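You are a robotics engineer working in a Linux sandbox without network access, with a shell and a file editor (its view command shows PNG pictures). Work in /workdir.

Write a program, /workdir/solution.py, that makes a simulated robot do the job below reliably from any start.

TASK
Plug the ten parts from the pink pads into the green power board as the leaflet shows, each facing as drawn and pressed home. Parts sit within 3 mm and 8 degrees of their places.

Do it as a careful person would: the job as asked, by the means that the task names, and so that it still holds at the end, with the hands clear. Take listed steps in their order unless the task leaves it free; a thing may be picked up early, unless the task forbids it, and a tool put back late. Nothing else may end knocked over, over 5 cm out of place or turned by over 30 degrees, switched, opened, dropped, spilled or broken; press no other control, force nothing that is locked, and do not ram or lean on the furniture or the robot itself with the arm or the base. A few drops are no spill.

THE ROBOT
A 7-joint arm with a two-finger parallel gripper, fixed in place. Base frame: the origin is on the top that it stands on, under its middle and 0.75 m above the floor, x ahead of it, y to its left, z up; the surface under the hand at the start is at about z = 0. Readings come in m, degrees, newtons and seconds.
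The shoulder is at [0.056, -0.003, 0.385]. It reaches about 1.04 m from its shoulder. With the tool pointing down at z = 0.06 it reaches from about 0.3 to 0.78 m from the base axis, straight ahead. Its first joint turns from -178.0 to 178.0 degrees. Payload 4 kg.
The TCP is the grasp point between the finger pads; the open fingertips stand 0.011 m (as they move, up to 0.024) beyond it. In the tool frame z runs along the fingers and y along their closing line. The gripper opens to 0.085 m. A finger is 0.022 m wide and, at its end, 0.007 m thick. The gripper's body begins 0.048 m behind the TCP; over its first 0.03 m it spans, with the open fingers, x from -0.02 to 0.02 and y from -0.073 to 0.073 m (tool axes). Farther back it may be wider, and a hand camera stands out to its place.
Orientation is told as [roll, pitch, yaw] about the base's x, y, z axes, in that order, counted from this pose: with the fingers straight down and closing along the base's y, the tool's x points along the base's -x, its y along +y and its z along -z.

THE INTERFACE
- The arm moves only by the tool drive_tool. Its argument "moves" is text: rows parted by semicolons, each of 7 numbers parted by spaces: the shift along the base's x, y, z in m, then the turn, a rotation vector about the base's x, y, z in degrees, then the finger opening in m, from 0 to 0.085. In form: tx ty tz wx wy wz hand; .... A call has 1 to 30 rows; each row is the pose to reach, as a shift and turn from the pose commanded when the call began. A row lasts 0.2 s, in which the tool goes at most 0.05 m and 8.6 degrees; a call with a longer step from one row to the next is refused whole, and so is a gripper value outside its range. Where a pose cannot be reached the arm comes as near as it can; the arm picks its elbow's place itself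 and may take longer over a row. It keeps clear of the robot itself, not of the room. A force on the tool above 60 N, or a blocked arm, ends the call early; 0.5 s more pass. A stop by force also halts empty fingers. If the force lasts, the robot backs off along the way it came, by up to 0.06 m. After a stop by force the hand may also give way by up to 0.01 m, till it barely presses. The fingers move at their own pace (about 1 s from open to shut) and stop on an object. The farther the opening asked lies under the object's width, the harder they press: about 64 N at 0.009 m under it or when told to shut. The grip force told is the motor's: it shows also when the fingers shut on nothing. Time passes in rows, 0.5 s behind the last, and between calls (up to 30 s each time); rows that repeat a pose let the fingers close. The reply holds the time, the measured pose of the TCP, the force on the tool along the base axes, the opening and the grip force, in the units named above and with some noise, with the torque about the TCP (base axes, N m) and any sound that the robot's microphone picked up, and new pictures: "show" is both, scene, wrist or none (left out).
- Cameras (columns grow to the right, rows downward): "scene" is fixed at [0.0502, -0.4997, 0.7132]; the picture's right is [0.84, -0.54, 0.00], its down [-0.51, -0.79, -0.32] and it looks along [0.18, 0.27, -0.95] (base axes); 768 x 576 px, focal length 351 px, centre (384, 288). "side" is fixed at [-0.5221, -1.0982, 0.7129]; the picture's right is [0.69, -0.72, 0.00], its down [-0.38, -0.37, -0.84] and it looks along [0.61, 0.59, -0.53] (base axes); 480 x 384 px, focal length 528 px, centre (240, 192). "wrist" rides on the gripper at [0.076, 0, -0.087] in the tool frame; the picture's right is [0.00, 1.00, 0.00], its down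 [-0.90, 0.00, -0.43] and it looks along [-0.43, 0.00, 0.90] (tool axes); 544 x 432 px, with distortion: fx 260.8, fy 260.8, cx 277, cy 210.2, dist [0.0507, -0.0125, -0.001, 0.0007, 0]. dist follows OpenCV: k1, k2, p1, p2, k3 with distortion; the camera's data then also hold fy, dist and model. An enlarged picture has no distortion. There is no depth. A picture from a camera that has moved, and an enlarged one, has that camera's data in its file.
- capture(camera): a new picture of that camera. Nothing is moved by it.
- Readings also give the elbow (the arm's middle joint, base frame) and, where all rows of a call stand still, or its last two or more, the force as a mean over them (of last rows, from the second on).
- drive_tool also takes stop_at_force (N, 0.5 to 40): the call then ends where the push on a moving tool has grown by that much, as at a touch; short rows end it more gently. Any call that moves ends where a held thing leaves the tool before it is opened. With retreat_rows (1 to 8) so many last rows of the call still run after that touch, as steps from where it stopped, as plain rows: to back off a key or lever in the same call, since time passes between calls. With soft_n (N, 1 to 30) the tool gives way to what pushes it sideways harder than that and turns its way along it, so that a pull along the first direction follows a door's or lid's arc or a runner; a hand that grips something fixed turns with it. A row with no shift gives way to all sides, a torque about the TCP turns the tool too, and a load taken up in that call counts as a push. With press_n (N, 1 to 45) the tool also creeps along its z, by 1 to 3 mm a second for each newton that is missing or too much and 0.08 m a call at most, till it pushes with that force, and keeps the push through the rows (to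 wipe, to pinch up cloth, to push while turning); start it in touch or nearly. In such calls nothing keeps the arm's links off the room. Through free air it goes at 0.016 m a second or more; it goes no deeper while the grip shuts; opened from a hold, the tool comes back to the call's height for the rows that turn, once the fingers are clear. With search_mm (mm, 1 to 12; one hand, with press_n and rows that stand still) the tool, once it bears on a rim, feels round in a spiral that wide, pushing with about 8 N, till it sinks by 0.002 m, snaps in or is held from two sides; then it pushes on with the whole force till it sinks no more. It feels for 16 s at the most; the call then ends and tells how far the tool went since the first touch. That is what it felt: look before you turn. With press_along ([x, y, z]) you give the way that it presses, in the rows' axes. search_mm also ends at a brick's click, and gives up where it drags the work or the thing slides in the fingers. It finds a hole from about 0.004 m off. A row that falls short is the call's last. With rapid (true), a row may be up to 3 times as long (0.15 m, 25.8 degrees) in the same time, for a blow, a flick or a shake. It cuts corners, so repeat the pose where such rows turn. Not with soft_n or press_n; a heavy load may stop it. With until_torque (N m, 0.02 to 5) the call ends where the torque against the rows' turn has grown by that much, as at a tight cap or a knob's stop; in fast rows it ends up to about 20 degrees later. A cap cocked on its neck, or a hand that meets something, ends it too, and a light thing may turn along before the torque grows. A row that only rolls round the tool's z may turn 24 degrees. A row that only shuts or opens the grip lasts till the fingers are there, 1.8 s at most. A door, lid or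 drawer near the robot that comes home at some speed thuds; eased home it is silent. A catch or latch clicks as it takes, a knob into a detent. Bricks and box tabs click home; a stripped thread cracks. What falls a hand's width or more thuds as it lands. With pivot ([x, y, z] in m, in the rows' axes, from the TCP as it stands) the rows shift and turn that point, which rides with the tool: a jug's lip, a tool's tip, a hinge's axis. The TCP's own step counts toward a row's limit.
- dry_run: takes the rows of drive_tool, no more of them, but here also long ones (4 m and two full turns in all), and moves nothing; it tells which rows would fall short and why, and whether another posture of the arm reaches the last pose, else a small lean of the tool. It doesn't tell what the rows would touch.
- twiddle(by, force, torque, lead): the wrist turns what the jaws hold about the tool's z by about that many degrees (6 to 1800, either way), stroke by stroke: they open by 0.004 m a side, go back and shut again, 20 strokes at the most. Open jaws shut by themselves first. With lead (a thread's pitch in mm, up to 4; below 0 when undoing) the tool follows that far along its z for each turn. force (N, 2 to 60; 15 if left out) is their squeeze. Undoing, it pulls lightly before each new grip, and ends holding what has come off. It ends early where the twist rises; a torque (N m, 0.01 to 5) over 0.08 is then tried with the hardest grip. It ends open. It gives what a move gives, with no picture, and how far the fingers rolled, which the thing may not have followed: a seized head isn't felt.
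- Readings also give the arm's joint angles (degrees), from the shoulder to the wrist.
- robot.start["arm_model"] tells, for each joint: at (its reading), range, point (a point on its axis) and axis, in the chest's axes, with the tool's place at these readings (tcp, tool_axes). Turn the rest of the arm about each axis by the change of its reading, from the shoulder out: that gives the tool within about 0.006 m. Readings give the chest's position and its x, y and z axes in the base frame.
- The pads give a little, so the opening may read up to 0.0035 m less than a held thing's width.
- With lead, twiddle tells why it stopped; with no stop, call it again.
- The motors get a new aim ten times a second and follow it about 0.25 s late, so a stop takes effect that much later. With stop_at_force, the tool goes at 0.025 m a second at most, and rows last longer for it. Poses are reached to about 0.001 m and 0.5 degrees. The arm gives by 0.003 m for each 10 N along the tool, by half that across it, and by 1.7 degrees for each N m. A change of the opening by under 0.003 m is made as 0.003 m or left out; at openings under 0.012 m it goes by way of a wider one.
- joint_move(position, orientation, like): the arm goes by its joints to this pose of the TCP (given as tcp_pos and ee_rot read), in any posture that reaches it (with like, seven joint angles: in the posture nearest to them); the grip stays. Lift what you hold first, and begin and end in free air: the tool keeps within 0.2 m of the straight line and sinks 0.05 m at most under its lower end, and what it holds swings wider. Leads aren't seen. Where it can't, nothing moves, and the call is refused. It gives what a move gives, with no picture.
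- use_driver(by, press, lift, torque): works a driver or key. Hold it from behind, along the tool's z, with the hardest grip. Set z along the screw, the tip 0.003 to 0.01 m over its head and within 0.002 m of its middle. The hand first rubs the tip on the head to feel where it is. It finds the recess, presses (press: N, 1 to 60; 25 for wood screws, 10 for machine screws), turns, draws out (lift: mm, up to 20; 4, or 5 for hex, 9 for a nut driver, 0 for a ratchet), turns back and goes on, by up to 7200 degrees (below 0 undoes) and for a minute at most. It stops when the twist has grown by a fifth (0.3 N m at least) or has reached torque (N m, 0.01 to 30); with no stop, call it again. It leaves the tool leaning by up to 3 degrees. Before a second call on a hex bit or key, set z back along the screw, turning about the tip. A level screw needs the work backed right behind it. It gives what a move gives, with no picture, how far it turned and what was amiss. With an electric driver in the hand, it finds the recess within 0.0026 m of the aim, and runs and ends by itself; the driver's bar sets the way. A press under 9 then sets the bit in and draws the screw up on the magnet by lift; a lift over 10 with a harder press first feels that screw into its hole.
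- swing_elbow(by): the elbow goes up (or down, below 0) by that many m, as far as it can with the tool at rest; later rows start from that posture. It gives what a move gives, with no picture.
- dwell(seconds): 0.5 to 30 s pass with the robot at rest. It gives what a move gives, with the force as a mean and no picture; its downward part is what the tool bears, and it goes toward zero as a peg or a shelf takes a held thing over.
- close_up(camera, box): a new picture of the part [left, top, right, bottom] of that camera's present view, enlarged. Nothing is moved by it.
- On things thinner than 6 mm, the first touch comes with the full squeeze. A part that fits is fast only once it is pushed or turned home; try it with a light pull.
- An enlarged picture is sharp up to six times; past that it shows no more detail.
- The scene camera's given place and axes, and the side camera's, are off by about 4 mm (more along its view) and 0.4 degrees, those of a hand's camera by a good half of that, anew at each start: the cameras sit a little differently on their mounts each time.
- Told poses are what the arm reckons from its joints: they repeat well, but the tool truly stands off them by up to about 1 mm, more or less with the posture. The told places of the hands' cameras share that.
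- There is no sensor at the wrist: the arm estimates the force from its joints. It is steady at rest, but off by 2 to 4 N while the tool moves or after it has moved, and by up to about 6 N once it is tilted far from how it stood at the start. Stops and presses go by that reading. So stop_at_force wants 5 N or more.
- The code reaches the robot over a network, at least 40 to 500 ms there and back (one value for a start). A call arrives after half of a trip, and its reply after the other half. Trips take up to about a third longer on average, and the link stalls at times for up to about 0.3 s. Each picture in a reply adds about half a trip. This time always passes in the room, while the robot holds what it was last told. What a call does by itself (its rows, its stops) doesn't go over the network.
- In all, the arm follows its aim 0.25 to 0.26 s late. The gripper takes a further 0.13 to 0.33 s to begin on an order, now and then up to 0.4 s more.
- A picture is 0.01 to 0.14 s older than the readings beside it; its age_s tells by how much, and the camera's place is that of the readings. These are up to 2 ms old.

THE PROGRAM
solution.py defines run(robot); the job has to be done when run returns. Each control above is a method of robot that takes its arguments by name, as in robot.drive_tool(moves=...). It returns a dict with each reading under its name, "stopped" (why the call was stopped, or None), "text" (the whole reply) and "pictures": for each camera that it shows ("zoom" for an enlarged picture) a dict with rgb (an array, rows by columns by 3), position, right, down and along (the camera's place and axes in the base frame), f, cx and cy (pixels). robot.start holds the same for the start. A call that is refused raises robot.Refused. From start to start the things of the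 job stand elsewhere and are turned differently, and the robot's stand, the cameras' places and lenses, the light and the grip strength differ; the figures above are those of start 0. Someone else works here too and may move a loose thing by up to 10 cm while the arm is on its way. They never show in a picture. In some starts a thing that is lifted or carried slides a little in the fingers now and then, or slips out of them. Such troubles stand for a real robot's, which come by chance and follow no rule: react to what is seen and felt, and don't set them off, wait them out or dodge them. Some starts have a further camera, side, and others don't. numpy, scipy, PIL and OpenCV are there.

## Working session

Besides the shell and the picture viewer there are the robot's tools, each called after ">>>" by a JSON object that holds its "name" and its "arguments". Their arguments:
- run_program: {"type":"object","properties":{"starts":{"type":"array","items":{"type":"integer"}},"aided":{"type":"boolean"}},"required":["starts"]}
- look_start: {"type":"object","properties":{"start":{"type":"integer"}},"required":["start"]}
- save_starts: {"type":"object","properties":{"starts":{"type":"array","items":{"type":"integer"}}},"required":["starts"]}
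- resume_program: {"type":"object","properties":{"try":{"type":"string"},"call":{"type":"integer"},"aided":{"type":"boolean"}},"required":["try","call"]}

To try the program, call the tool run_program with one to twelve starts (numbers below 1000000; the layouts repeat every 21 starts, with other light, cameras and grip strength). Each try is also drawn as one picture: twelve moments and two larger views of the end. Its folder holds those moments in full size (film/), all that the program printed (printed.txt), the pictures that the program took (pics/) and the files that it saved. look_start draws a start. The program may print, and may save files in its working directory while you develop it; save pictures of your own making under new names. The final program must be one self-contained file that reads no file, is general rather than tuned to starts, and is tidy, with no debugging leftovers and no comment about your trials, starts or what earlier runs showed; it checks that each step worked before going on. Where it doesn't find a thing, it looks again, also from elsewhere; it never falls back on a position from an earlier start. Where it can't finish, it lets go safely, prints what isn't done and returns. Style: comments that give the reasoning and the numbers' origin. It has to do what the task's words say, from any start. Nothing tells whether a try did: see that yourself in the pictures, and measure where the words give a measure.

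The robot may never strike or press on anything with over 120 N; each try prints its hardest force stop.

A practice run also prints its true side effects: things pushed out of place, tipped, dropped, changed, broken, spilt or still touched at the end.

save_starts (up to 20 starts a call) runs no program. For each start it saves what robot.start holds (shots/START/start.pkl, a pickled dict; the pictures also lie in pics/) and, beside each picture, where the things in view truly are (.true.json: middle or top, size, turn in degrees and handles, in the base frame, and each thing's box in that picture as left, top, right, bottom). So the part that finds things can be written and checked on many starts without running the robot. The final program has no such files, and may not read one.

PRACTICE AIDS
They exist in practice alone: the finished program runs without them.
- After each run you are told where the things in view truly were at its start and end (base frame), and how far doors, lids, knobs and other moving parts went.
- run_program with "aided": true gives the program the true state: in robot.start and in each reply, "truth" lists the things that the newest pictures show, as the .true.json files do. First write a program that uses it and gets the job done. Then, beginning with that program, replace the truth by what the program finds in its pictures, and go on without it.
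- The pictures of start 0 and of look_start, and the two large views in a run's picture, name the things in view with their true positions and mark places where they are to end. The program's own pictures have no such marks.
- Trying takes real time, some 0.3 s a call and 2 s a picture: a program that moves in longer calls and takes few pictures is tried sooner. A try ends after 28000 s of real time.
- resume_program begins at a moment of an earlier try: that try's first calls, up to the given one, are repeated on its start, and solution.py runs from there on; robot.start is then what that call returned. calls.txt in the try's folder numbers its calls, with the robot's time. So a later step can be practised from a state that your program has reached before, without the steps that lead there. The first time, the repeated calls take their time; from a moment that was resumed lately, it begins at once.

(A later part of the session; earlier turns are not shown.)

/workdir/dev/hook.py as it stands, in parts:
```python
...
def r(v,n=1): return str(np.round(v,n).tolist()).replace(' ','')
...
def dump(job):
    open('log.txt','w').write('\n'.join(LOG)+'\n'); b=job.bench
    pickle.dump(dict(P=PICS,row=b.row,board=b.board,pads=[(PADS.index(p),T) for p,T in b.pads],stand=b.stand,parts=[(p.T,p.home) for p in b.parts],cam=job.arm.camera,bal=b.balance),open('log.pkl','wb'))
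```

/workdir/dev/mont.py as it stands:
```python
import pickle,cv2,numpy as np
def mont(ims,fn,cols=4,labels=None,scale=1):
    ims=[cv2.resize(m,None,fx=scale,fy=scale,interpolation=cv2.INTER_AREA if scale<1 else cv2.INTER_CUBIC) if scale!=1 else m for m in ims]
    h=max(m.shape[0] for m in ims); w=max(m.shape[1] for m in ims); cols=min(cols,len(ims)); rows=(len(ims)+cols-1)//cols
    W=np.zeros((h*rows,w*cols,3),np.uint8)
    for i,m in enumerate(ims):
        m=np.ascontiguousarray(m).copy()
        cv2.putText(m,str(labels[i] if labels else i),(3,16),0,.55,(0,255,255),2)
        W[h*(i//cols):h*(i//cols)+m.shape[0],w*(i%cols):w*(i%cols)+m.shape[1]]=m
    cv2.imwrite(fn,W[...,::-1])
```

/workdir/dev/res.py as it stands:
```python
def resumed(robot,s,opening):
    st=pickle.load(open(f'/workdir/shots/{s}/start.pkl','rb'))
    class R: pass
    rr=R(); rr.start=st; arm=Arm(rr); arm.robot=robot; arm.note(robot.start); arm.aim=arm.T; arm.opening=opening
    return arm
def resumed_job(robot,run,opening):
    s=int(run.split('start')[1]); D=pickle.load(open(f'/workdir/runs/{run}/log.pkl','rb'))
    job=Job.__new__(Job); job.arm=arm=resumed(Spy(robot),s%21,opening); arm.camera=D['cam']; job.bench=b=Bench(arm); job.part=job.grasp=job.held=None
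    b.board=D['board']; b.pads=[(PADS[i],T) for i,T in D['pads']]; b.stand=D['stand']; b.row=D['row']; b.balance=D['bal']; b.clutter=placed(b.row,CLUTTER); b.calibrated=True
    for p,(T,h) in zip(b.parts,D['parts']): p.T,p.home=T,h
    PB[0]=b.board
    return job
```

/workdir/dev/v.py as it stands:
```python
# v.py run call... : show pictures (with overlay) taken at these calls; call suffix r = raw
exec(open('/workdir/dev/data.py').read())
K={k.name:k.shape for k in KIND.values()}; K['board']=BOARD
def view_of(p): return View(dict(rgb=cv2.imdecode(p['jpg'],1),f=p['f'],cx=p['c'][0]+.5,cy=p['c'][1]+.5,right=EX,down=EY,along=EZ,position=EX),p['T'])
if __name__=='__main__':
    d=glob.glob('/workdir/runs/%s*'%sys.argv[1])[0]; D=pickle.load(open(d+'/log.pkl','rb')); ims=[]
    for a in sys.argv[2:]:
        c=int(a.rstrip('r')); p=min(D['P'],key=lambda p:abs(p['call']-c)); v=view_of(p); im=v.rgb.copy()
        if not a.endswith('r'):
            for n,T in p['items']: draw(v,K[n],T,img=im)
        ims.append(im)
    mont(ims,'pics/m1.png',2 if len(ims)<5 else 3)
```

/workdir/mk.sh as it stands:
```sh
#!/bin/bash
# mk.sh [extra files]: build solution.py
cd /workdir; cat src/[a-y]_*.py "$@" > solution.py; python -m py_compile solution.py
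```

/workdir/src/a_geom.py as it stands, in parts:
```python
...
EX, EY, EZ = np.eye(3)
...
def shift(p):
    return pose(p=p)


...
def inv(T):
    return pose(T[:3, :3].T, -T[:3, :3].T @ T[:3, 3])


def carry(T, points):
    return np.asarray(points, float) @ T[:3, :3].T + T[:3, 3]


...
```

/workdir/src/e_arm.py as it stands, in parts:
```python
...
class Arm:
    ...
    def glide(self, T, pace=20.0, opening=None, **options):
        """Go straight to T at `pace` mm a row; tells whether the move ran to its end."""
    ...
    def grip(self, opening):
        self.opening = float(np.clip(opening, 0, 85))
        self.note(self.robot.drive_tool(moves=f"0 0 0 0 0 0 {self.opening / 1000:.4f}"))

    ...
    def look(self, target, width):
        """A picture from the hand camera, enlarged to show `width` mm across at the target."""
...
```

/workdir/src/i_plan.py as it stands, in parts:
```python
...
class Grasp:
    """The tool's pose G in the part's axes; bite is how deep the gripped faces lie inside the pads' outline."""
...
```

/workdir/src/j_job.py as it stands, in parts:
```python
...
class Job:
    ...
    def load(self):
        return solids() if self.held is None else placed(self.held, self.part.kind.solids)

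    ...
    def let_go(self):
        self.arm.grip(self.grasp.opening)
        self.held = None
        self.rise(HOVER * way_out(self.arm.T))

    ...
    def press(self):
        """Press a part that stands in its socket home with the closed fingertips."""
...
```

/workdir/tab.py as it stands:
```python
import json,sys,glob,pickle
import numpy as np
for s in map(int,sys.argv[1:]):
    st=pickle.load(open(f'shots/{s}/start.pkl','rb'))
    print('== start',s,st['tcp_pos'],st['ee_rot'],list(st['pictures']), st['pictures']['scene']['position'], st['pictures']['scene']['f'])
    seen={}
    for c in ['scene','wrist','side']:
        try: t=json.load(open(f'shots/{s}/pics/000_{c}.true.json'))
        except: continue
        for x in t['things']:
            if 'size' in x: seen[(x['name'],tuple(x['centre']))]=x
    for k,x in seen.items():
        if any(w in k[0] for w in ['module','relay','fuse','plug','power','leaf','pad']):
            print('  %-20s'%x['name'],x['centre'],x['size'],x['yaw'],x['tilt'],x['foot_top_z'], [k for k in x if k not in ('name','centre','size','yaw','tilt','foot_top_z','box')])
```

```bash
cd /workdir && sed -n 1,60p runs/023_start2/log.txt | cut -c1-200; ls runs/023_start2; cat dev/lib.py dev/data.py dev/s1.py; python3 tab.py 2
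```

```text
[22] board [41.8,-427.4,22.0] -92.5
[33] spot missing ['radio (RADIO)']
[39] inspect controller (MCU) True 1.01/0.87 [96.6,-186.6,16.8]
[39] PLAN controller (MCU) at [96.6,-186.6,16.8] tilt0 dir w45.7 bite5.3 ax0 lean 45/45 camup tip [-0.8,0.1,0.5]
[40]    grip 53.7 -> 54.2 0N F [0.9,-2.0,-0.9]
[48]    glide z50.0 aim50.4 xy [-0.1,-0.2] F [0.0,2.0,1.0] gap54.2  
[50]    glide z32.3 aim32.7 xy [-0.2,-0.5] F [0.0,2.0,2.0] gap54.2  
[52]    grip 36.7 -> 45.5 43N F [-1.1,2.2,1.8]
[54]    glide z47.3 aim47.5 xy [0.3,-0.1] F [-2.0,2.0,0.0] gap45.5  
[57] draw_out done
[57] pick done
[58]   held [-0.2,-0.0,0.4] [-1.0,-0.1,-0.7] 0.78 grip 45.5 42N
[60]   board [0.0,0.0,0.5] 0.57
[61]   held [-0.3,0.0,1.1] [-1.1,2.3,-1.0] 0.76 grip 45.5 42N
[63]   board [-0.1,-0.3,0.0] 0.60
[64]   held [-0.5,-0.0,1.0] [-1.1,0.8,-0.9] 0.75 grip 45.5 43N
[66]    glide z52.6 aim51.4 xy [-0.2,-0.4] F [-2.0,2.0,3.0] gap45.5  
[67]    glide z51.7 aim49.0 xy [-0.3,-0.6] F [-1.0,2.0,8.0] gap45.5  
[68]    glide z51.4 aim46.6 xy [-0.2,-0.6] F [-1.0,3.0,14.0] gap45.5  
[69]    glide z51.2 aim44.2 xy [-0.1,-0.6] F [-0.0,4.0,18.0] gap45.5  
[70]    glide z51.0 aim41.8 xy [-0.1,-0.5] F [0.0,5.0,23.0] gap45.5  
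[71]    glide z49.9 aim39.4 xy [-0.1,-0.1] F [1.0,6.0,28.0] gap45.5  
[72]    glide z48.5 aim37.0 xy [-0.1,0.1] F [1.0,7.0,30.0] gap45.5  
[73]    glide z46.4 aim34.6 xy [-0.1,0.5] F [3.0,7.0,31.0] gap45.5  
[74]   pushed rim 54.1 home 48.1 height -0.9 False
[75]    grip 53.7 -> 54.2 0N F [-0.6,2.4,1.1]
[77] insert done
[78]    grip 0.0 -> 0.0 39N F [-1.7,2.9,-0.2]
[81]   board [0.0,-0.2,-0.5] 0.75
[86]    glide z65.9 aim61.8 xy [-0.1,-1.6] F [-1.0,1.0,1.0] gap0.0  stopped in r
[87]    glide z65.5 aim62.9 xy [0.0,0.0] F [-1.0,2.0,7.0] gap0.0  
[88]    glide z65.4 aim60.5 xy [0.0,0.0] F [-1.0,3.0,12.0] gap0.0  
[89]    glide z65.2 aim58.1 xy [-0.1,-0.1] F [-1.0,4.0,17.0] gap0.0  
[90]    glide z64.8 aim55.7 xy [-0.1,0.1] F [-1.0,5.0,24.0] gap0.0  
[91]    glide z64.8 aim53.3 xy [-0.3,0.6] F [-1.0,6.0,30.0] gap0.0  
[92]    glide z64.7 aim50.9 xy [-0.3,0.6] F [-0.0,8.0,36.0] gap0.0  
[93]    glide z64.7 aim48.5 xy [-0.3,0.6] F [-0.0,9.0,40.0] gap0.0  
[94]    glide z64.6 aim46.1 xy [-0.3,0.6] F [-0.0,10.0,46.0] gap0.0  
[95]    glide z64.6 aim43.7 xy [-0.3,0.6] F [-0.0,11.0,53.0] gap0.0  
[96]   pushed rim 65.9 home 61.5  False
[98] press done
[104] inspect display (DISPLAY) True 0.88/0.81 [90.3,-260.6,16.9]
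[104] PLAN display (DISPLAY) at [90.3,-260.6,16.9] tilt1 dir w34.0 bite6.2 ax0 lean 11/10 camup tip [0.0,0.8,-1.2]
[105]    grip 42.0 -> 42.0 0N F [0.0,0.9,0.6]
[109]    glide z56.5 aim56.5 xy [-0.0,-0.2] F [0.0,1.0,1.0] gap42.0  
[110]    glide z37.9 aim38.5 xy [0.1,-0.0] F [-0.0,1.0,1.0] gap42.0  
[114]    grip 25.0 -> 33.9 38N F [0.0,2.5,0.1]
[116]    glide z53.8 aim53.5 xy [-0.1,-0.7] F [-0.0,1.0,-1.0] gap33.9  
[119] draw_out done
[119] pick done
[120]   held [0.1,-0.0,0.1] [-0.2,-0.7,-0.7] 0.67 grip 33.9 38N
[123]   board [0.3,0.3,-0.0] 0.67
[124]   held [-0.0,-0.1,0.1] [0.3,-1.0,-0.6] 0.69 grip 33.9 38N
[126]   board [-0.2,0.2,-0.0] 0.66
[127]   held [-0.0,-0.0,0.2] [0.2,-1.1,-0.6] 0.68 grip 33.9 38N
[132]    glide z57.8 aim55.3 xy [0.1,-0.8] F [0.0,2.0,6.0] gap33.9  
[133]    glide z57.4 aim52.9 xy [0.1,-0.8] F [-0.0,2.0,9.0] gap33.9  
[134]    glide z56.7 aim50.5 xy [-0.0,-1.0] F [-0.0,3.0,14.0] gap33.9  
[135]    glide z56.2 aim48.1 xy [-0.0,-0.8] F [-0.0,4.0,22.0] gap33.9  
[136]    glide z56.3 aim45.7 xy [-0.2,-0.6] F [-1.0,4.0,25.0] gap33.9  
calls.txt
film
film.png
log.pkl
log.txt
pics
printed.txt
solution.py
import pickle,glob,json,sys,os,time
for _f in sorted(glob.glob('/workdir/src/[a-y]_*.py')): exec(compile(open(_f).read(),_f,'exec'))
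exec(open('/workdir/dev/mont.py').read())
np.set_printoptions(precision=2,suppress=True,linewidth=170)
def draw(view,shape,T,others=(),img=None,blur=.2):
    im=view.rgb.copy() if img is None else img
    m=Matches(shape,T,view,.6,others)
    if not len(m.points): return im
    g,w,met=m.gaps(T,blur)
    for p,k in zip(m.pixels,met):
        cv2.circle(im,(int(p[0]*16+.5),int(p[1]*16+.5)),18,(0,255,255) if k>.4 else (255,60,0),-1,cv2.LINE_AA,4)
    return im
def crop(im,view,T,shape,half=170):
    c=view.project(carry(T,shape.middle)).astype(int); im=cv2.copyMakeBorder(im,600,600,600,600,0); c=np.clip(c,-300,800)+600
    return im[c[1]-half:c[1]+half,c[0]-half:c[0]+half]
def calibrate(make,P,groups,free,reaches=(1.5,1,.6,.5,.4),pri=.02,verbose=True,pitch=1.):
    """groups: list of dict(T=object pose, views=[View], others=..). Each view gets own small pose offset."""
    P=dict(P)
    for reach in reaches:
        S=Shape(make(P),pitch); dS=[]
        for k in free:
            for e in (1e-3,-1e-3):
                Q=dict(P); Q[k]+=e; s=Shape(make(Q),pitch)
                if len(s.core)==len(S.core): break
            dS.append((s,e))
        n=len(free); nv=sum(len(g['views']) for g in groups); N=n+6*len(groups)+6*nv
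        ms=[];iv=0
        for gi,g in enumerate(groups):
            g.setdefault('d',[np.zeros(6) for v in g['views']])
            for vi,v in enumerate(g['views']):
                T=nudged(g['T'],g['d'][vi]); m=Matches(S,T,v,reach,g.get('others',lambda v:())(v)); eye=carry(inv(T),v.T[:3,3])
                D=np.stack([(s.edges(eye)[0][m.index]-m.points)/e for s,e in dS],2) if n else np.zeros((len(m.points),3,0))
                ms.append((gi,vi,iv,m,D)); iv+=1
        for blur in reach*np.array([.5,.4,.3,.25,.2]):
            H=np.eye(N)*1e-3; b=np.zeros(N); H[:n,:n]+=np.eye(n)*pri*100
            for gi,vi,iv,m,D in ms:
                g=groups[gi]; T=nudged(g['T'],g['d'][vi])
                i1=n+6*gi; i2=n+6*len(groups)+6*iv
                W=1/np.array(g.get('sd',[.4]*3+[.002]*3))**2
                H[i2:i2+6,i2:i2+6]+=np.diag(W); b[i2:i2+6]-=W*g['d'][vi]
                if not len(m.points): continue
                gap,w,_=m.gaps(T,blur); J=m.slopes(T); Jp=np.einsum('ni,nik->nk',J[:,:3]@T[:3,:3],D)
                idx=np.r_[np.arange(n),i1+np.arange(6),i2+np.arange(6)]; JJ=np.c_[Jp,J,J]
                H[np.ix_(idx,idx)]+=JJ.T*w@JJ/.04; b[idx]+=JJ.T@(w*gap)/.04
            x=np.linalg.solve(H,b)
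            for i,k in enumerate(free): P[k]+=x[i]
            for gi,g in enumerate(groups): g['T']=nudged(g['T'],x[n+6*gi:n+6*gi+6])
            for gi,vi,iv,m,D in ms:
                groups[gi]['d'][vi]=groups[gi]['d'][vi]+x[n+6*len(groups)+6*iv:][:6]; m.points=m.points+D@x[:n]
    sd=np.sqrt(np.diag(np.linalg.inv(H)))[:n]
    if verbose: print(' '.join('%s=%.2f(%d)'%(k,P[k],s*100) for k,s in zip(free,sd)))
    return P
exec(open('/workdir/dev/lib.py').read())
KIND={'controller module':CONTROLLER,'display module':DISPLAY,'driver module':DRIVER,'radio module':RADIO,'relay':RELAY,'red blade fuse':RED_FUSE,'blue blade fuse':BLUE_FUSE,'terminal plug':PLUG}
RUNS={1:'012',3:'012',2:'013',4:'013',7:'013',8:'013',16:'013',17:'013'}
def load(s):
    L,tr,sc=pickle.load(open(f'/workdir/runs/{RUNS[s]}_start{s}/log.pkl','rb'))
    b=[x for x in tr if x['name']=='power board'][0]; T=pose(turn(EZ,b['yaw']),np.r_[np.array(b['centre'][:2])*1e3,22]); G=[]
    for l in L[:4]:
        v=View(l['z'],l['T0']@CAMERA); Tk,q=fit(BOARD,T,[v],(6,4,2.5,1.2,.6)); G.append((inv(v.T)@Tk,v.T))
    def res(x):
        X=nudged(np.eye(4),x[:6]); B=nudged(T,np.r_[x[6:8],0,0,0,x[8]])
        return np.r_[np.ravel([difference(g[1]@X@g[0],B)/([.3]*3+[.003]*3) for g in G]),x[:6]/([2.5]*3+[.004]*3)]
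    o=least_squares(res,np.zeros(9)); cam=CAMERA@nudged(np.eye(4),o.x[:6]); B=nudged(T,np.r_[o.x[6:8],0,0,0,o.x[8]])
    groups={}
    for l in L: groups.setdefault((l['tag'][0],tuple(l['tag'][1])),[]).append(View(l['z'],l['T0']@cam))
    px=[]
    for (n,c),V in groups.items():
        if n=='pad':
            for v in V:
                P=np.array(c)+np.dstack([*np.meshgrid(np.arange(-45,45,3.),np.arange(-45,45,3.)),np.full((30,30),-4.)]); px.append(sample(v.rgb,v.project(P)).reshape(-1,3))
    pink=np.median(np.concatenate(px),0)
    return groups,tr,np.array(PINK)/pink,B,o
def layout(s):
    seen={}
    for k in (s%21,s%21+21):
      for c in ['scene','wrist','side']:
        f=f'/workdir/shots/{k}/pics/000_{c}.true.json'
        if os.path.exists(f):
          for x in json.load(open(f))['things']:
            if 'size' in x: seen.setdefault((x['name'],tuple(np.round(x['centre'],2))),x)
    return list(seen.values())
def padpose(s,name):
    x=[x for x in layout(s) if x['name']==name]
    return pose(turn(EZ,x[0]['yaw']),np.r_[np.array(x[0]['centre'][:2])*1e3,0]) if x else None
# s1.py run kindname : offline spot on the survey's pad views
exec(open('/workdir/dev/v.py').read().rsplit("if __name__",1)[0])
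def bench_of(run):
    d=glob.glob('/workdir/runs/%s*'%run)[0]; s=int(d.split('start')[1]); D=pickle.load(open(d+'/log.pkl','rb'))
    class A: pass
    a=A(); a.joints=Joints(pickle.load(open(f'/workdir/shots/{s%21}/start.pkl','rb')))
    b=Bench(a); b.board=D['board']; b.pads=[(PADS[i],T) for i,T in D['pads']]; b.stand=D['stand']; b.row=D['row']; b.balance=D['bal']; b.clutter=placed(b.row,CLUTTER)
    return b,D,s
if __name__=='__main__':
    b,D,s=bench_of(sys.argv[1]); V=[view_of(p) for p in D['P'][9:13]]; _l=likeliest
    def likeliest(kind,*a):
        f=_l(kind,*a)
        if kind.name==sys.argv[2]: print('%.2f %.2f r%.0f'%(f.match,f.share,f.right),f.T[:3,3],'%.0f %.0f'%(slant(f.T[:3,2]),heading(f.T[:3,0])),b.rests(kind,f.T))
        return f
    b.spot(V); ims=[]
    for v in V:
        im=v.rgb.copy()
        for p in b.parts:
            if p.T is not None: draw(v,p.kind.shape,p.T,img=im)
        ims.append(im)
    mont(ims,'pics/m1.png',2)
== start 2 [-0.0354, -0.4586, 0.2407] [-0.1, 0.0, 0.0] ['scene', 'wrist', 'side'] [ 0.3963 -0.6481  0.5502] 393.5
  power board          [0.042, -0.427, 0.016] [0.216, 0.138, 0.031] -92.0 0 [0.0, 0.031] []
  controller module    [0.097, -0.186, 0.018] [0.046, 0.018, 0.014] -92.0 0 [0.011, 0.025] []
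  display module       [0.09, -0.26, 0.018] [0.034, 0.028, 0.014] -2.0 0 [0.011, 0.025] []
  driver module        [0.043, -0.175, 0.022] [0.02, 0.016, 0.021] -2.0 0 [0.011, 0.032] []
  driver module        [0.034, -0.259, 0.022] [0.02, 0.016, 0.021] -92.0 0 [0.011, 0.032] []
  radio module         [-0.013, -0.215, 0.03] [0.02, 0.005, 0.038] -92.0 2 [0.011, 0.05] []
  relay                [0.043, -0.567, 0.013] [0.022, 0.015, 0.032] 135.0 102 [0.0, 0.025] []
  relay                [0.106, -0.689, 0.025] [0.022, 0.015, 0.032] -1.0 0 [0.009, 0.041] []
  red blade fuse       [0.052, -0.688, 0.02] [0.019, 0.005, 0.019] -91.0 0 [0.011, 0.03] []
  blue blade fuse      [0.108, -0.579, 0.008] [0.019, 0.005, 0.019] -1.0 87 [0.005, 0.011] []
  terminal plug        [0.004, -0.733, 0.009] [0.021, 0.013, 0.022] 124.0 81 [-0.001, 0.02] []
  relay pad            [0.057, -0.646, 0.009] [0.15, 0.16, 0.017] -91.0 0 [0.0, 0.017] []
  module pad           [0.044, -0.217, 0.011] [0.15, 0.16, 0.023] -92.0 0 [0.0, 0.023] []
```

```bash
cd /workdir && python3 dev/v.py 023 58 61 64 63 81 81r && python3 -c "
import pickle;D=pickle.load(open('runs/023_start2/log.pkl','rb'));print([(p['call'],p['tag']) for p in D['P']])"; cat runs/023_start2/printed.txt | tail -20
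```

```text
[(2, ''), (4, ''), (6, ''), (8, ''), (11, ''), (13, ''), (16, ''), (19, ''), (22, ''), (25, ''), (28, ''), (30, ''), (33, ''), (36, 'insp'), (39, 'insp'), (47, ''), (55, ''), (58, 'held'), (60, 'board'), (61, 'held'), (63, 'board'), (64, 'held'), (81, 'board'), (101, 'insp'), (104, 'insp'), (108, ''), (117, ''), (120, 'held'), (123, 'board'), (124, 'held'), (126, 'board'), (127, 'held'), (144, 'insp'), (146, 'insp'), (150, ''), (159, ''), (162, 'held'), (164, 'board'), (165, 'held'), (167, 'board'), (168, 'held'), (181, 'insp'), (184, 'insp'), (190, ''), (199, ''), (202, 'held'), (207, 'board'), (208, 'held'), (210, 'board'), (211, 'held'), (226, ''), (228, ''), (230, ''), (232, '')]
                                                                                     ~~~~~~~~~~~~~~~~~^^^^^
  File "solution.py", line 1088, in placed_parts
    return [(part.kind, T) for part, T in poses if T is not None]
                                          ^^^^^
  File "solution.py", line 1087, in <genexpr>
    poses = ((p, self.board @ p.socket.home if p.home else p.T) for p in self.parts if p is not but)
                 ~~~~~~~~~~~^~~~~~~~~~~~~~~
ValueError: matmul: Input operand 0 does not have enough dimensions (has 0, gufunc core with signature (n?,k),(k,m?)->(n?,m?) requires 1)

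[0, 1, 1, 1, 0, 0, 0, 0, 0, 0] 384
```

View /workdir/pics/m1.png

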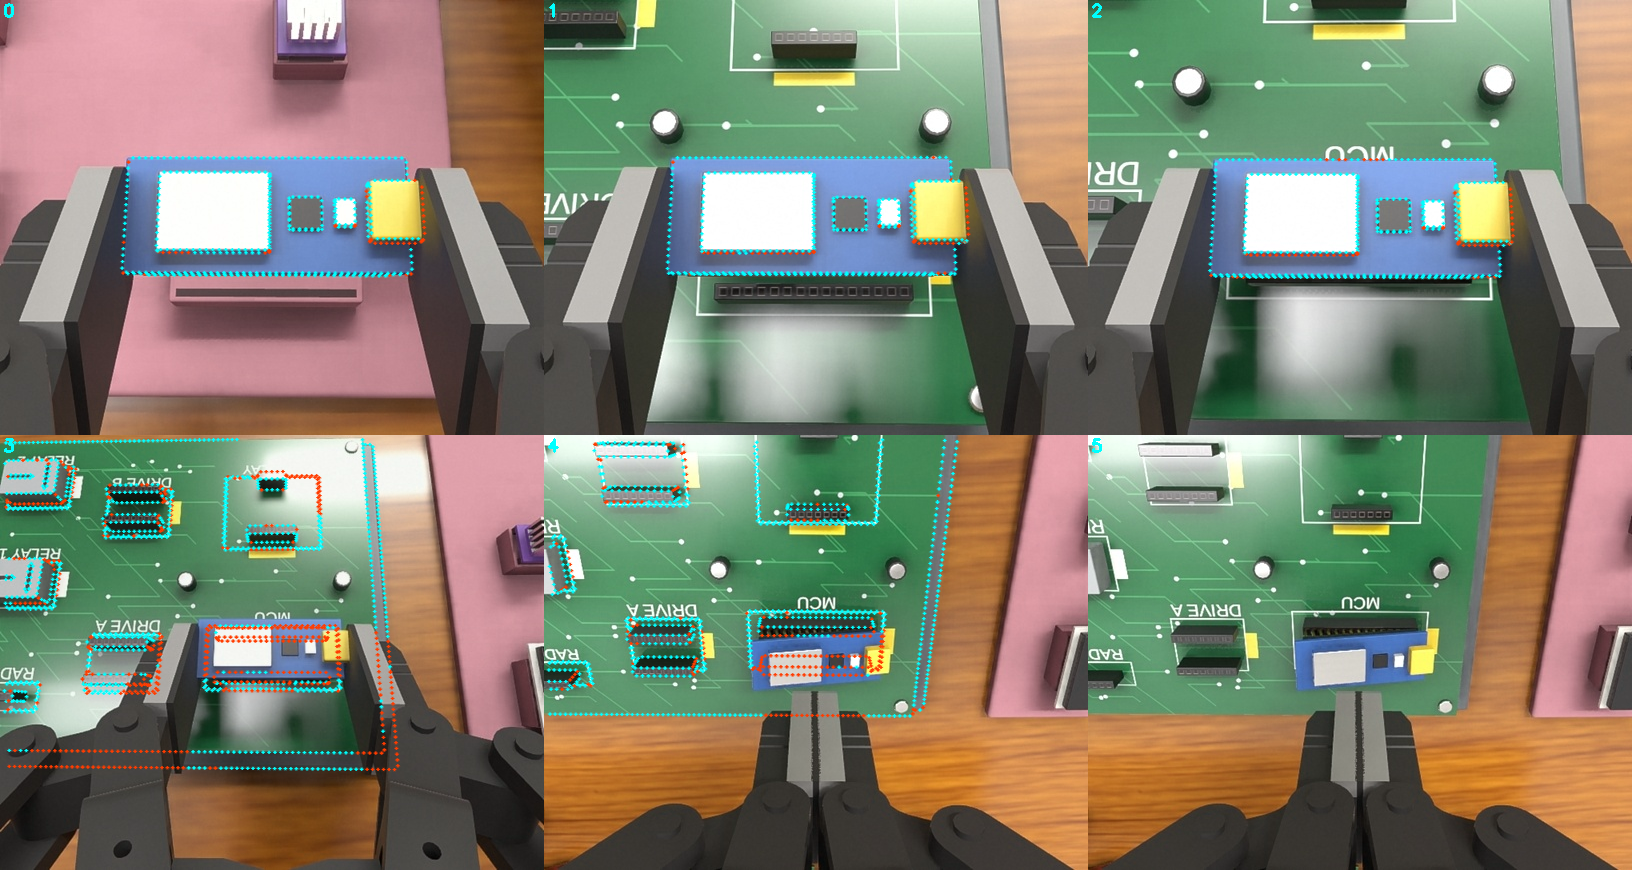

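```bash
cd /workdir && grep -n "glide\|pushed" runs/023_start2/log.txt | sed -n 27,70p | cut -c1-120; cat dev/ex8.py dev/ex7.py; sed -n 60,70p runs/023_start2/calls.txt | cut -c1-150
```

```text
56:[132]    glide z57.8 aim55.3 xy [0.1,-0.8] F [0.0,2.0,6.0] gap33.9  
57:[133]    glide z57.4 aim52.9 xy [0.1,-0.8] F [-0.0,2.0,9.0] gap33.9  
58:[134]    glide z56.7 aim50.5 xy [-0.0,-1.0] F [-0.0,3.0,14.0] gap33.9  
59:[135]    glide z56.2 aim48.1 xy [-0.0,-0.8] F [-0.0,4.0,22.0] gap33.9  
60:[136]    glide z56.3 aim45.7 xy [-0.2,-0.6] F [-1.0,4.0,25.0] gap33.9  
61:[137]    glide z54.7 aim43.3 xy [-0.0,-0.6] F [1.0,4.0,28.0] gap33.9  
62:[138]    glide z51.4 aim40.9 xy [0.1,-0.4] F [1.0,4.0,29.0] gap33.9 SNAP 
63:[139]   pushed rim 58.4 home 52.4 height -1.0 True
69:[151]    glide z64.5 aim64.9 xy [-0.1,-0.4] F [2.0,2.0,1.0] gap19.6 SNAP 
70:[155]    glide z46.7 aim47.1 xy [0.0,-0.6] F [-0.0,1.0,0.0] gap19.6 SNAP 
72:[158]    glide z61.2 aim61.7 xy [0.3,-0.5] F [-1.0,0.0,0.0] gap11.2 SNAP 
80:[170]    glide z66.0 aim63.6 xy [0.2,-0.8] F [-2.0,2.0,8.0] gap11.2  
81:[171]    glide z65.7 aim61.2 xy [0.1,-0.8] F [-2.0,3.0,13.0] gap11.2  
82:[172]    glide z65.4 aim58.8 xy [0.2,-1.0] F [-1.0,4.0,18.0] gap11.2  
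83:[173]    glide z65.1 aim56.4 xy [0.2,-0.9] F [-1.0,5.0,22.0] gap11.2  
84:[174]    glide z62.9 aim54.0 xy [0.1,-0.6] F [-1.0,5.0,23.0] gap11.2  
85:[175]    glide z60.0 aim51.6 xy [0.1,-0.8] F [1.0,5.0,22.0] gap11.2 SNAP 
86:[176]   pushed rim 66.3 home 60.3 height -0.3 True
92:[191]    glide z67.9 aim68.2 xy [0.1,-0.3] F [1.0,2.0,-1.0] gap19.2 SNAP 
93:[195]    glide z50.4 aim50.7 xy [-0.2,-0.2] F [0.0,1.0,-0.0] gap19.2 SNAP 
95:[198]    glide z65.0 aim65.5 xy [0.1,-0.2] F [1.0,1.0,-1.0] gap10.9 SNAP 
104:[216]    glide z70.2 aim67.0 xy [-0.1,-0.5] F [1.0,1.0,8.0] gap10.9  
105:[217]    glide z69.1 aim64.6 xy [0.1,-0.8] F [2.0,1.0,11.0] gap10.9  
106:[218]    glide z68.1 aim62.2 xy [-0.2,-0.8] F [1.0,2.0,15.0] gap10.9  
107:[219]    glide z67.4 aim59.8 xy [0.0,-0.9] F [1.0,3.0,18.0] gap10.9  
108:[220]    glide z64.8 aim57.4 xy [0.1,-0.9] F [2.0,4.0,19.0] gap10.9 SNAP 
109:[221]   pushed rim 69.8 home 63.8 height 1.0 True
def run(robot):
    job=resumed_job(robot,'017_start0',0); b=job.bench; arm=job.arm
    D=pickle.load(open('/workdir/runs/021_start0/log.pkl','rb'))
    p=b.parts[4]; p.T=[v for v in D['P'] if v['call']==55][0]['items'][0][1]
    g,goal,_=plan(b,p); q=hover_posture(b,goal@g.G,arm.q); p.T=None
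    way=arm.route(q,hand(5),b.obstacles())
    for w in way: print(r(np.degrees(w),0),r(arm.joints.forward(w)[0][:3,3],0))
    a=way[0]; 
    for t in (.05,.2,.4,.6):
        q=a+(way[-1]-a)*t; T=arm.joints.forward(q)[0]
        try:
            rep=robot.joint_move(position=(T[:3, 3] / 1000).tolist(), like=np.degrees(q).tolist(),orientation=Rotation.from_matrix(T[:3, :3] @ TOOL_DOWN).as_euler("xyz", degrees=True).tolist())
            print(t,r(np.degrees(q),0),r(T[:3,3],0),'->',r(rep['joint angles'],0),rep['time'],rep['gripper_force'])
        except robot.Refused as e: print(t,r(np.degrees(q),0),r(T[:3,3],0),e)
def run(robot):
    arm=Arm(robot); arm.grip(12)
    P=np.array([140.,-520,0])
    stand=solids(((-100,400),(-1000,-740),(0,270)))
    obst=np.concatenate([BENCH,PLATFORM,stand,solids(((-100,105),(-700,-100),(0,35)),((200,900),(-900,0),(0,150)))])
    for tilt in (0,45,25,-35,0):
        R=turn(EZ,90)@turn(EY,-tilt)@TOOL_DOWN if tilt>=0 else turn(EZ,-90)@turn(EY,-tilt)@TOOL_DOWN
        if R[1,2]>0.01: R=turn(EZ,180)@R
        tip=fingertip(arm.gap); low=11*np.sin(np.radians(abs(tilt)))
        T=pose(R,P+low*EZ-tip*R[:,2])
        q=arm.joints.posture(shift(45*EZ)@T,arm.q)
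        arm.travel(q,obst); arm.settle(shift(5*EZ)@T); f0=arm.force.copy()
        arm.glide(shift(-9*EZ)@arm.aim,1,stop_at_force=6); out=[]
        for k in range(3):
            out.append('%.2f@%.1f'%(arm.T[2,3]-T[2,3],arm.force[2]-f0[2]))
            arm.glide(shift(-1.5*EZ)@arm.aim,1)
        print(tilt,R[:,2].round(2),R[2,0].round(2),arm.gap,*out)
        arm.glide(shift(50*EZ)@arm.aim)
60 100.7 s close_up
61 101.0 s close_up
62 103.1 s drive_tool
63 103.2 s close_up
64 103.5 s close_up
65 105.0 s drive_tool
66 106.8 s drive_tool
67 108.0 s drive_tool
68 109.3 s drive_tool
69 110.6 s drive_tool
70 111.8 s drive_tool
```

```bash
cd /workdir && cat > dev/ex9.py <<'EOF'
def tru(rep,name):
    return [(r(np.array(x['centre'])*1e3),x.get('yaw'),x.get('tilt'),{k:v for k,v in x.items() if k not in('name','centre','size','yaw','tilt','box')}) for x in rep.get('truth',[]) if x['name'].startswith(name)]
def snap(robot,job,name,tag):
    rep=robot.capture(camera='wrist'); print(tag,tru(rep,name))
def run(robot):
    job=resumed_job(robot,'023_start2',36.7); b=job.bench; arm=job.arm
    D=pickle.load(open('/workdir/runs/023_start2/log.pkl','rb'))
    p=job.part=b.parts[0]
    for q in b.parts[1:]: q.home=False; q.T=None
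    v=[v for v in D['P'] if v['call']==64][0]; job.held=inv(v['tool'])@v['items'][0][1]; job.grasp=Grasp(v['G'],45.7,5)
    b.board=[v for v in D['P'] if v['call']==63][0]['items'][0][1]
    print('home',r(carry(b.board@p.socket.home,p.kind.shape.middle)),'est',r(carry(arm.T@job.held,p.kind.shape.middle)))
    snap(robot,job,'contr','over'); print(tru(robot.capture(camera='scene'),'power'))
    a0=arm.aim
    for k in range(11):
        arm.glide(shift(-(8 if k==0 else 2.4)*EZ)@arm.aim,1.2)
        rep=robot.capture(camera='wrist')
        print(r(carry(arm.T@job.held,p.kind.shape.middle)),r(arm.force,0),arm.snapped,tru(rep,'contr')[0][:3])
        arm.look(carry(arm.T@job.held,p.kind.shape.middle),80)
        if arm.snapped: break
    dump(job)
EOF
./mk.sh dev/hook.py dev/res.py dev/ex9.py; python3 -c "
import json;print(json.load(open('shots/2/pics/000_scene.true.json'))['things'][1])"
```

```text
{'name': 'controller module', 'centre': [0.097, -0.186, 0.018], 'size': [0.046, 0.018, 0.014], 'yaw': -92.0, 'tilt': 0, 'foot_top_z': [0.011, 0.025], 'box': [516, 312, 541, 327]}
```

>>> {"name": "resume_program", "arguments": {"try": "023_start2", "call": 65, "aided": true}}

```text
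start 2: the program ran to its end; ended at 125 s after 35 calls; force stops 1, the hardest at 60 N; side effects: pb controller is still touched; picture: runs/024_start2/film.png
truly, at the start (base frame, m): power board middle [0.042, -0.427, 0.016], turned -92.0 degrees; controller module middle [0.097, -0.186, 0.018], turned -92.0 degrees; display module middle [0.09, -0.26, 0.018], turned -2.0 degrees; driver module middle [0.043, -0.175, 0.022], turned -2.0 degrees; driver module middle [0.034, -0.259, 0.022], turned -92.0 degrees; radio module middle [-0.013, -0.215, 0.03], turned -92.0 degrees; relay middle [0.043, -0.567, 0.013], turned 135.0 degrees; relay middle [0.106, -0.689, 0.025], turned -1.0 degrees; red blade fuse middle [0.052, -0.688, 0.02], turned -91.0 degrees; blue blade fuse middle [0.108, -0.579, 0.008], turned -1.0 degrees; terminal plug middle [0.004, -0.733, 0.009], turned 124.0 degrees; relay pad middle [0.057, -0.646, 0.009], turned -91.0 degrees; pin header offcut middle [0.176, -0.361, 0.001], turned -110.0 degrees; module pad middle [0.044, -0.217, 0.011], turned -92.0 degrees; lamp circuit board middle [0.225, -0.42, 0.011], turned -99.0 degrees; pliers middle [0.208, -0.583, 0.008], turned -73.0 degrees
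truly, at the end (base frame, m): power board middle [0.042, -0.427, 0.016], turned -92.0 degrees; controller module middle [0.075, -0.366, 0.035], turned -93.0 degrees; display module middle [0.09, -0.26, 0.018], turned -2.0 degrees; driver module middle [0.043, -0.175, 0.022], turned -2.0 degrees; driver module middle [0.034, -0.259, 0.022], turned -92.0 degrees; radio module middle [-0.014, -0.215, 0.03], turned -92.0 degrees; relay middle [0.043, -0.567, 0.013], turned 135.0 degrees; relay middle [0.106, -0.689, 0.025], turned -1.0 degrees; red blade fuse middle [0.052, -0.688, 0.02], turned -91.0 degrees; blue blade fuse middle [0.108, -0.579, 0.008], turned -1.0 degrees; terminal plug middle [0.004, -0.733, 0.009], turned 124.0 degrees; solder reel middle [0.215, -0.325, 0.011], turned -90.0 degrees; lamp circuit board middle [0.225, -0.42, 0.011], turned -99.0 degrees; module pad middle [0.044, -0.217, 0.011], turned -92.0 degrees; pin header offcut middle [0.273, -0.481, 0.001], turned -60.0 degrees; pin header offcut middle [0.29, -0.464, 0.001], turned 10.0 degrees
home [74.4,-366.2,32.0] est [74.6,-366.3,40.6]
over [('[75.0,-366.0,42.0]', -92.0, 2, {'foot_top_z': [0.034, 0.05]})]
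[('[42.0,-427.0,16.0]', -92.0, 0, {'foot_top_z': [0.0, 0.031]})]
[74.0,-366.9,35.6] [-0.0,3.0,8.0] False ('[74.0,-367.0,37.0]', -92.0, 2)
[74.0,-367.0,35.4] [0.0,4.0,13.0] False ('[74.0,-367.0,37.0]', -92.0, 2)
[74.1,-366.9,35.4] [1.0,6.0,20.0] False ('[74.0,-367.0,37.0]', -92.0, 2)
[74.1,-366.7,35.0] [2.0,6.0,25.0] False ('[74.0,-367.0,36.0]', -92.0, 2)
[74.0,-366.4,34.0] [2.0,6.0,28.0] False ('[74.0,-366.0,36.0]', -92.0, 4)
[74.0,-366.3,32.4] [2.0,6.0,30.0] False ('[74.0,-366.0,35.0]', -92.0, 6)
[74.0,-365.9,30.7] [1.0,7.0,31.0] False ('[74.0,-366.0,34.0]', -92.0, 8)
[73.9,-365.8,30.5] [2.0,9.0,34.0] False ('[74.0,-366.0,34.0]', -92.0, 9)
[74.0,-365.5,31.2] [-1.0,4.0,3.0] False ('[75.0,-366.0,36.0]', -92.0, 9)
[74.0,-365.6,31.2] [-1.0,4.0,8.0] False ('[75.0,-366.0,36.0]', -93.0, 9)
[73.9,-365.8,30.6] [0.0,4.0,13.0] False ('[75.0,-366.0,35.0]', -93.0, 9)
```

```bash
cd /workdir && python3 - <<'EOF'
exec(open('/workdir/dev/v.py').read().rsplit("if __name__",1)[0])
D=pickle.load(open('runs/024_start2/log.pkl','rb')); print(len(D['P']))
mont([view_of(D['P'][i]).rgb for i in (0,3,5,7)],'pics/m1.png',2)
EOF
cat runs/024_start2/calls.txt | tail -36 | awk '{printf "%s %s %s|",$1,$2,$4}'
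```

```text
11
65 105.0 drive_tool|66 105.1 capture|67 105.3 capture|68 107.7 drive_tool|69 107.8 capture|70 108.0 close_up|71 109.4 drive_tool|72 109.5 capture|73 109.7 close_up|74 111.1 drive_tool|75 111.2 capture|76 111.5 close_up|77 112.8 drive_tool|78 113.0 capture|79 113.2 close_up|80 114.5 drive_tool|81 114.7 capture|82 114.9 close_up|83 116.3 drive_tool|84 116.4 capture|85 116.6 close_up|86 118.0 drive_tool|87 118.1 capture|88 118.3 close_up|89 119.7 drive_tool|90 119.8 capture|91 120.1 close_up|92 121.2 drive_tool|93 121.3 capture|94 121.5 close_up|95 122.9 drive_tool|96 123.0 capture|97 123.3 close_up|98 124.6 drive_tool|99 124.8 capture|100 125.0 close_up|
```

View /workdir/pics/m1.png

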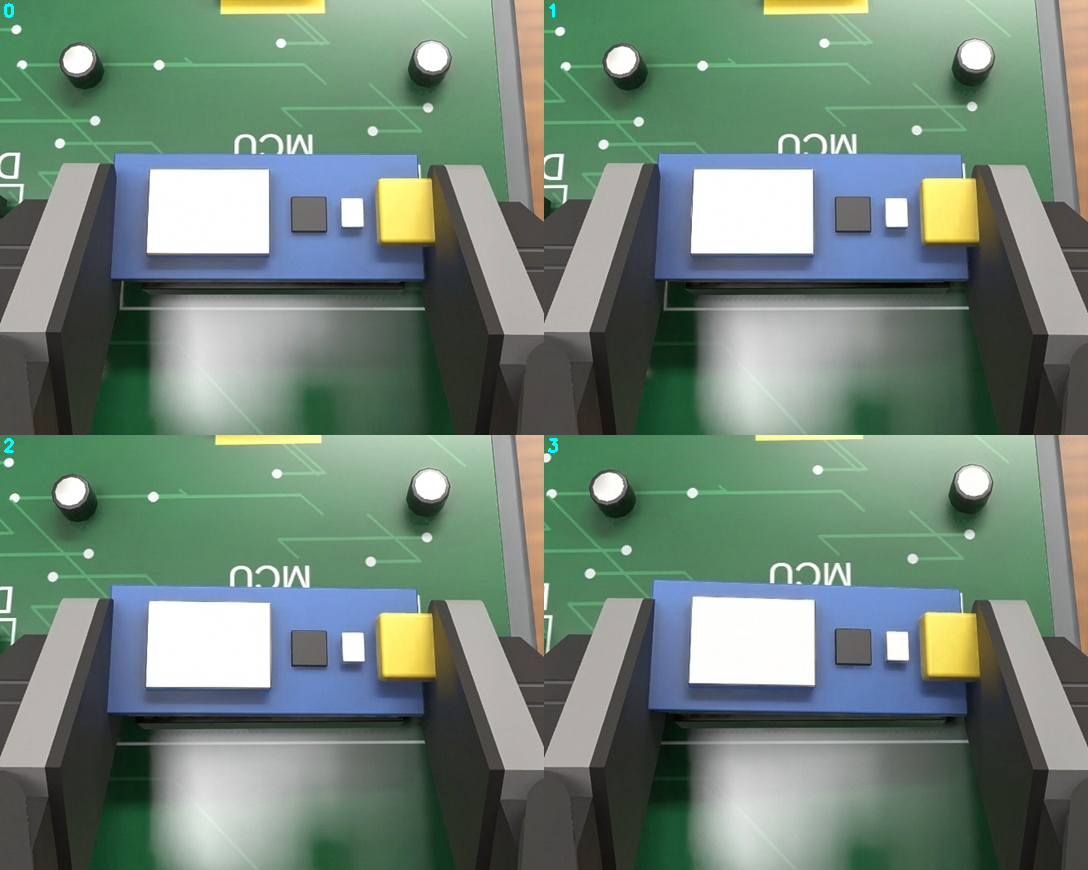

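```bash
cd /workdir && cat > dev/ex9.py <<'EOF'
def tru(rep,name):
    return [(r(np.array(x['centre'])*1e3,0),x.get('yaw'),x.get('tilt')) for x in rep.get('truth',[]) if x['name'].startswith(name)]
def run(robot):
    job=resumed_job(robot,'023_start2',36.7); b=job.bench; arm=job.arm
    D=pickle.load(open('/workdir/runs/023_start2/log.pkl','rb'))
    p=job.part=b.parts[0]
    for q in b.parts[1:]: q.home=False; q.T=None
    v=[v for v in D['P'] if v['call']==64][0]; job.held=inv(v['tool'])@v['items'][0][1]; job.grasp=Grasp(v['G'],45.7,5)
    b.board=[v for v in D['P'] if v['call']==63][0]['items'][0][1]
    c=carry(b.board@p.socket.home,p.kind.shape.middle)
    def show(tag):
        print(tag,r(arm.T[2,3]),r(arm.force,0),arm.snapped,tru(robot.capture(camera='wrist'),'contr')); arm.look(c,80)
    arm.glide(shift(-8*EZ)@arm.aim,1.2); show('in')
    arm.glide(shift((arm.T[2,3]-arm.aim[2,3])*EZ)@arm.aim,3); show('eased')
    arm.grip(job.grasp.opening); show('open')
    job.let_go(); show('up'); p.T=b.board@p.socket.home
    def push(rim,home):
        for k in range(10):
            arm.glide(shift(-2.4*EZ)@arm.aim,1.2); show('press')
            if arm.snapped or arm.force[2]>46: break
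        arm.glide(shift((arm.T[2,3]-arm.aim[2,3])*EZ)@arm.aim,3)
    job.push=push; job.press(); show('end')
    dump(job)
EOF
./mk.sh dev/hook.py dev/res.py dev/ex9.py
```

```text
(no output)
```

>>> {"name": "resume_program", "arguments": {"try": "023_start2", "call": 65, "aided": true}}

```text
start 2: the program crashed; ended at 122 s after 18 calls; force stops 0; side effects: none; picture: runs/025_start2/film.png
truly, at the start (base frame, m): power board middle [0.042, -0.427, 0.016], turned -92.0 degrees; controller module middle [0.097, -0.186, 0.018], turned -92.0 degrees; display module middle [0.09, -0.26, 0.018], turned -2.0 degrees; driver module middle [0.043, -0.175, 0.022], turned -2.0 degrees; driver module middle [0.034, -0.259, 0.022], turned -92.0 degrees; radio module middle [-0.013, -0.215, 0.03], turned -92.0 degrees; relay middle [0.043, -0.567, 0.013], turned 135.0 degrees; relay middle [0.106, -0.689, 0.025], turned -1.0 degrees; red blade fuse middle [0.052, -0.688, 0.02], turned -91.0 degrees; blue blade fuse middle [0.108, -0.579, 0.008], turned -1.0 degrees; terminal plug middle [0.004, -0.733, 0.009], turned 124.0 degrees; relay pad middle [0.057, -0.646, 0.009], turned -91.0 degrees; pin header offcut middle [0.176, -0.361, 0.001], turned -110.0 degrees; module pad middle [0.044, -0.217, 0.011], turned -92.0 degrees; lamp circuit board middle [0.225, -0.42, 0.011], turned -99.0 degrees; pliers middle [0.208, -0.583, 0.008], turned -73.0 degrees
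truly, at the end (base frame, m): power board middle [0.042, -0.427, 0.016], turned -92.0 degrees; controller module middle [0.074, -0.367, 0.039], turned -93.0 degrees; display module middle [0.09, -0.26, 0.018], turned -2.0 degrees; driver module middle [0.043, -0.175, 0.022], turned -2.0 degrees; driver module middle [0.034, -0.259, 0.022], turned -92.0 degrees; radio module middle [-0.014, -0.215, 0.03], turned -92.0 degrees; relay middle [0.043, -0.567, 0.013], turned 135.0 degrees; relay middle [0.106, -0.689, 0.025], turned -1.0 degrees; red blade fuse middle [0.052, -0.688, 0.02], turned -91.0 degrees; blue blade fuse middle [0.108, -0.579, 0.008], turned -1.0 degrees; terminal plug middle [0.004, -0.733, 0.009], turned 124.0 degrees; solder reel middle [0.215, -0.325, 0.011], turned -90.0 degrees; module pad middle [0.044, -0.217, 0.011], turned -92.0 degrees; lamp circuit board middle [0.225, -0.42, 0.011], turned -99.0 degrees; yellow wire offcut middle [0.212, -0.212, 0.001]; pin header offcut middle [0.273, -0.481, 0.001], turned -60.0 degrees
in 51.6 [-1.0,4.0,8.0] False [('[74.0,-367.0,37.0]', -92.0, 2)]
eased 52.1 [-2.0,2.0,3.0] False [('[74.0,-367.0,37.0]', -92.0, 2)]
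open 50.8 [-1.0,2.0,1.0] False [('[74.0,-367.0,39.0]', -93.0, 21)]
up 86.1 [-1.0,2.0,-0.0] False [('[74.0,-367.0,39.0]', -93.0, 21)]
Traceback (most recent call last):
  File "solution.py", line 1752, in run
    job.push=push; job.press(); show('end')
                   ~~~~~~~~~^^
  File "solution.py", line 1668, in g
    try: out=f(self,*a,**k)
             ~^^^^^^^^^^^^^
  File "solution.py", line 1612, in press
    self.watch_board()
    ~~~~~~~~~~~~~~~~^^
  File "solution.py", line 1671, in g
    after(self,out,*a,**k); return out
    ~~~~~^^^^^^^^^^^^^^^^^
  File "solution.py", line 1706, in _wb
    T=s.bench.board; h=s.part.socket.home[:3,3]; say('  board',r(carry(T,h)-carry(PB[0],h)),'%.2f'%LAST[0][1]); PB[0]=T; keep('board',[('board',T)])
                                                                            ~~~~~^^^^^^^^^
  File "solution.py", line 49, in carry
    return np.asarray(points, float) @ T[:3, :3].T + T[:3, 3]
                                       ~^^^^^^^^
TypeError: 'NoneType' object is not subscriptable
```

```bash
cd /workdir && sed -i 's/    c=carry(b.board@p.socket.home,p.kind.shape.middle)/    c=carry(b.board@p.socket.home,p.kind.shape.middle); PB[0]=b.board/' dev/ex9.py && sed -i "s/    arm.glide(shift(-8\*EZ)@arm.aim,1.2); show('in')/    print(arm.squeeze); arm.grip(0); print(arm.squeeze,arm.gap); arm.glide(shift(-8*EZ)@arm.aim,1.2); show('in')/" dev/ex9.py && ./mk.sh dev/hook.py dev/res.py dev/ex9.py
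```

```text
(no output)
```

>>> {"name": "resume_program", "arguments": {"try": "023_start2", "call": 65, "aided": true}}

```text
start 2: the program ran to its end; ended at 148 s after 50 calls; force stops 0; side effects: none; picture: runs/026_start2/film.png
truly, at the start (base frame, m): power board middle [0.042, -0.427, 0.016], turned -92.0 degrees; controller module middle [0.097, -0.186, 0.018], turned -92.0 degrees; display module middle [0.09, -0.26, 0.018], turned -2.0 degrees; driver module middle [0.043, -0.175, 0.022], turned -2.0 degrees; driver module middle [0.034, -0.259, 0.022], turned -92.0 degrees; radio module middle [-0.013, -0.215, 0.03], turned -92.0 degrees; relay middle [0.043, -0.567, 0.013], turned 135.0 degrees; relay middle [0.106, -0.689, 0.025], turned -1.0 degrees; red blade fuse middle [0.052, -0.688, 0.02], turned -91.0 degrees; blue blade fuse middle [0.108, -0.579, 0.008], turned -1.0 degrees; terminal plug middle [0.004, -0.733, 0.009], turned 124.0 degrees; relay pad middle [0.057, -0.646, 0.009], turned -91.0 degrees; pin header offcut middle [0.176, -0.361, 0.001], turned -110.0 degrees; module pad middle [0.044, -0.217, 0.011], turned -92.0 degrees; lamp circuit board middle [0.225, -0.42, 0.011], turned -99.0 degrees; pliers middle [0.208, -0.583, 0.008], turned -73.0 degrees
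truly, at the end (base frame, m): power board middle [0.042, -0.427, 0.016], turned -92.0 degrees; controller module middle [0.075, -0.366, 0.031], turned -93.0 degrees; display module middle [0.09, -0.26, 0.018], turned -2.0 degrees; driver module middle [0.043, -0.175, 0.022], turned -2.0 degrees; driver module middle [0.034, -0.259, 0.022], turned -92.0 degrees; radio module middle [-0.014, -0.215, 0.03], turned -92.0 degrees; relay middle [0.043, -0.567, 0.013], turned 135.0 degrees; relay middle [0.106, -0.689, 0.025], turned -1.0 degrees; red blade fuse middle [0.052, -0.688, 0.02], turned -91.0 degrees; blue blade fuse middle [0.108, -0.579, 0.008], turned -1.0 degrees; terminal plug middle [0.004, -0.733, 0.009], turned 124.0 degrees; solder reel middle [0.215, -0.325, 0.011], turned -90.0 degrees; module pad middle [0.044, -0.217, 0.011], turned -92.0 degrees; lamp circuit board middle [0.225, -0.42, 0.011], turned -99.0 degrees; yellow wire offcut middle [0.212, -0.212, 0.001]; pin header offcut middle [0.273, -0.481, 0.001], turned -60.0 degrees
42.3
42.4 45.5
in 51.5 [-0.0,4.0,7.0] False [('[74.0,-367.0,37.0]', -92.0, 2)]
eased 52.2 [-1.0,3.0,1.0] False [('[74.0,-367.0,37.0]', -92.0, 2)]
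open 51.0 [-1.0,2.0,1.0] False [('[74.0,-368.0,39.0]', -93.0, 21)]
up 85.9 [1.0,1.0,-1.0] False [('[74.0,-368.0,39.0]', -93.0, 21)]
press 66.4 [-1.0,2.0,7.0] False [('[74.0,-367.0,37.0]', -93.0, 16)]
press 66.0 [-0.0,2.0,11.0] False [('[74.0,-367.0,37.0]', -93.0, 15)]
press 65.3 [-0.0,3.0,15.0] False [('[74.0,-367.0,36.0]', -93.0, 14)]
press 63.9 [0.0,5.0,22.0] False [('[74.0,-366.0,35.0]', -93.0, 10)]
press 63.4 [-1.0,6.0,27.0] False [('[74.0,-366.0,34.0]', -93.0, 8)]
press 63.1 [-1.0,7.0,29.0] False [('[74.0,-366.0,34.0]', -93.0, 7)]
press 60.6 [1.0,7.0,30.0] True [('[75.0,-366.0,31.0]', -93.0, 0)]
end 95.7 [-0.0,1.0,-1.0] True [('[75.0,-366.0,31.0]', -93.0, 0)]
```

```bash
cd /workdir && python3 - <<'EOF'
exec(open('/workdir/dev/v.py').read().rsplit("if __name__",1)[0])
D=pickle.load(open('runs/026_start2/log.pkl','rb')); print(len(D['P']))
mont([view_of(D['P'][i]).rgb for i in (2,3,5,8,10,12)],'pics/m1.png',3)
EOF
```

```text
13
```

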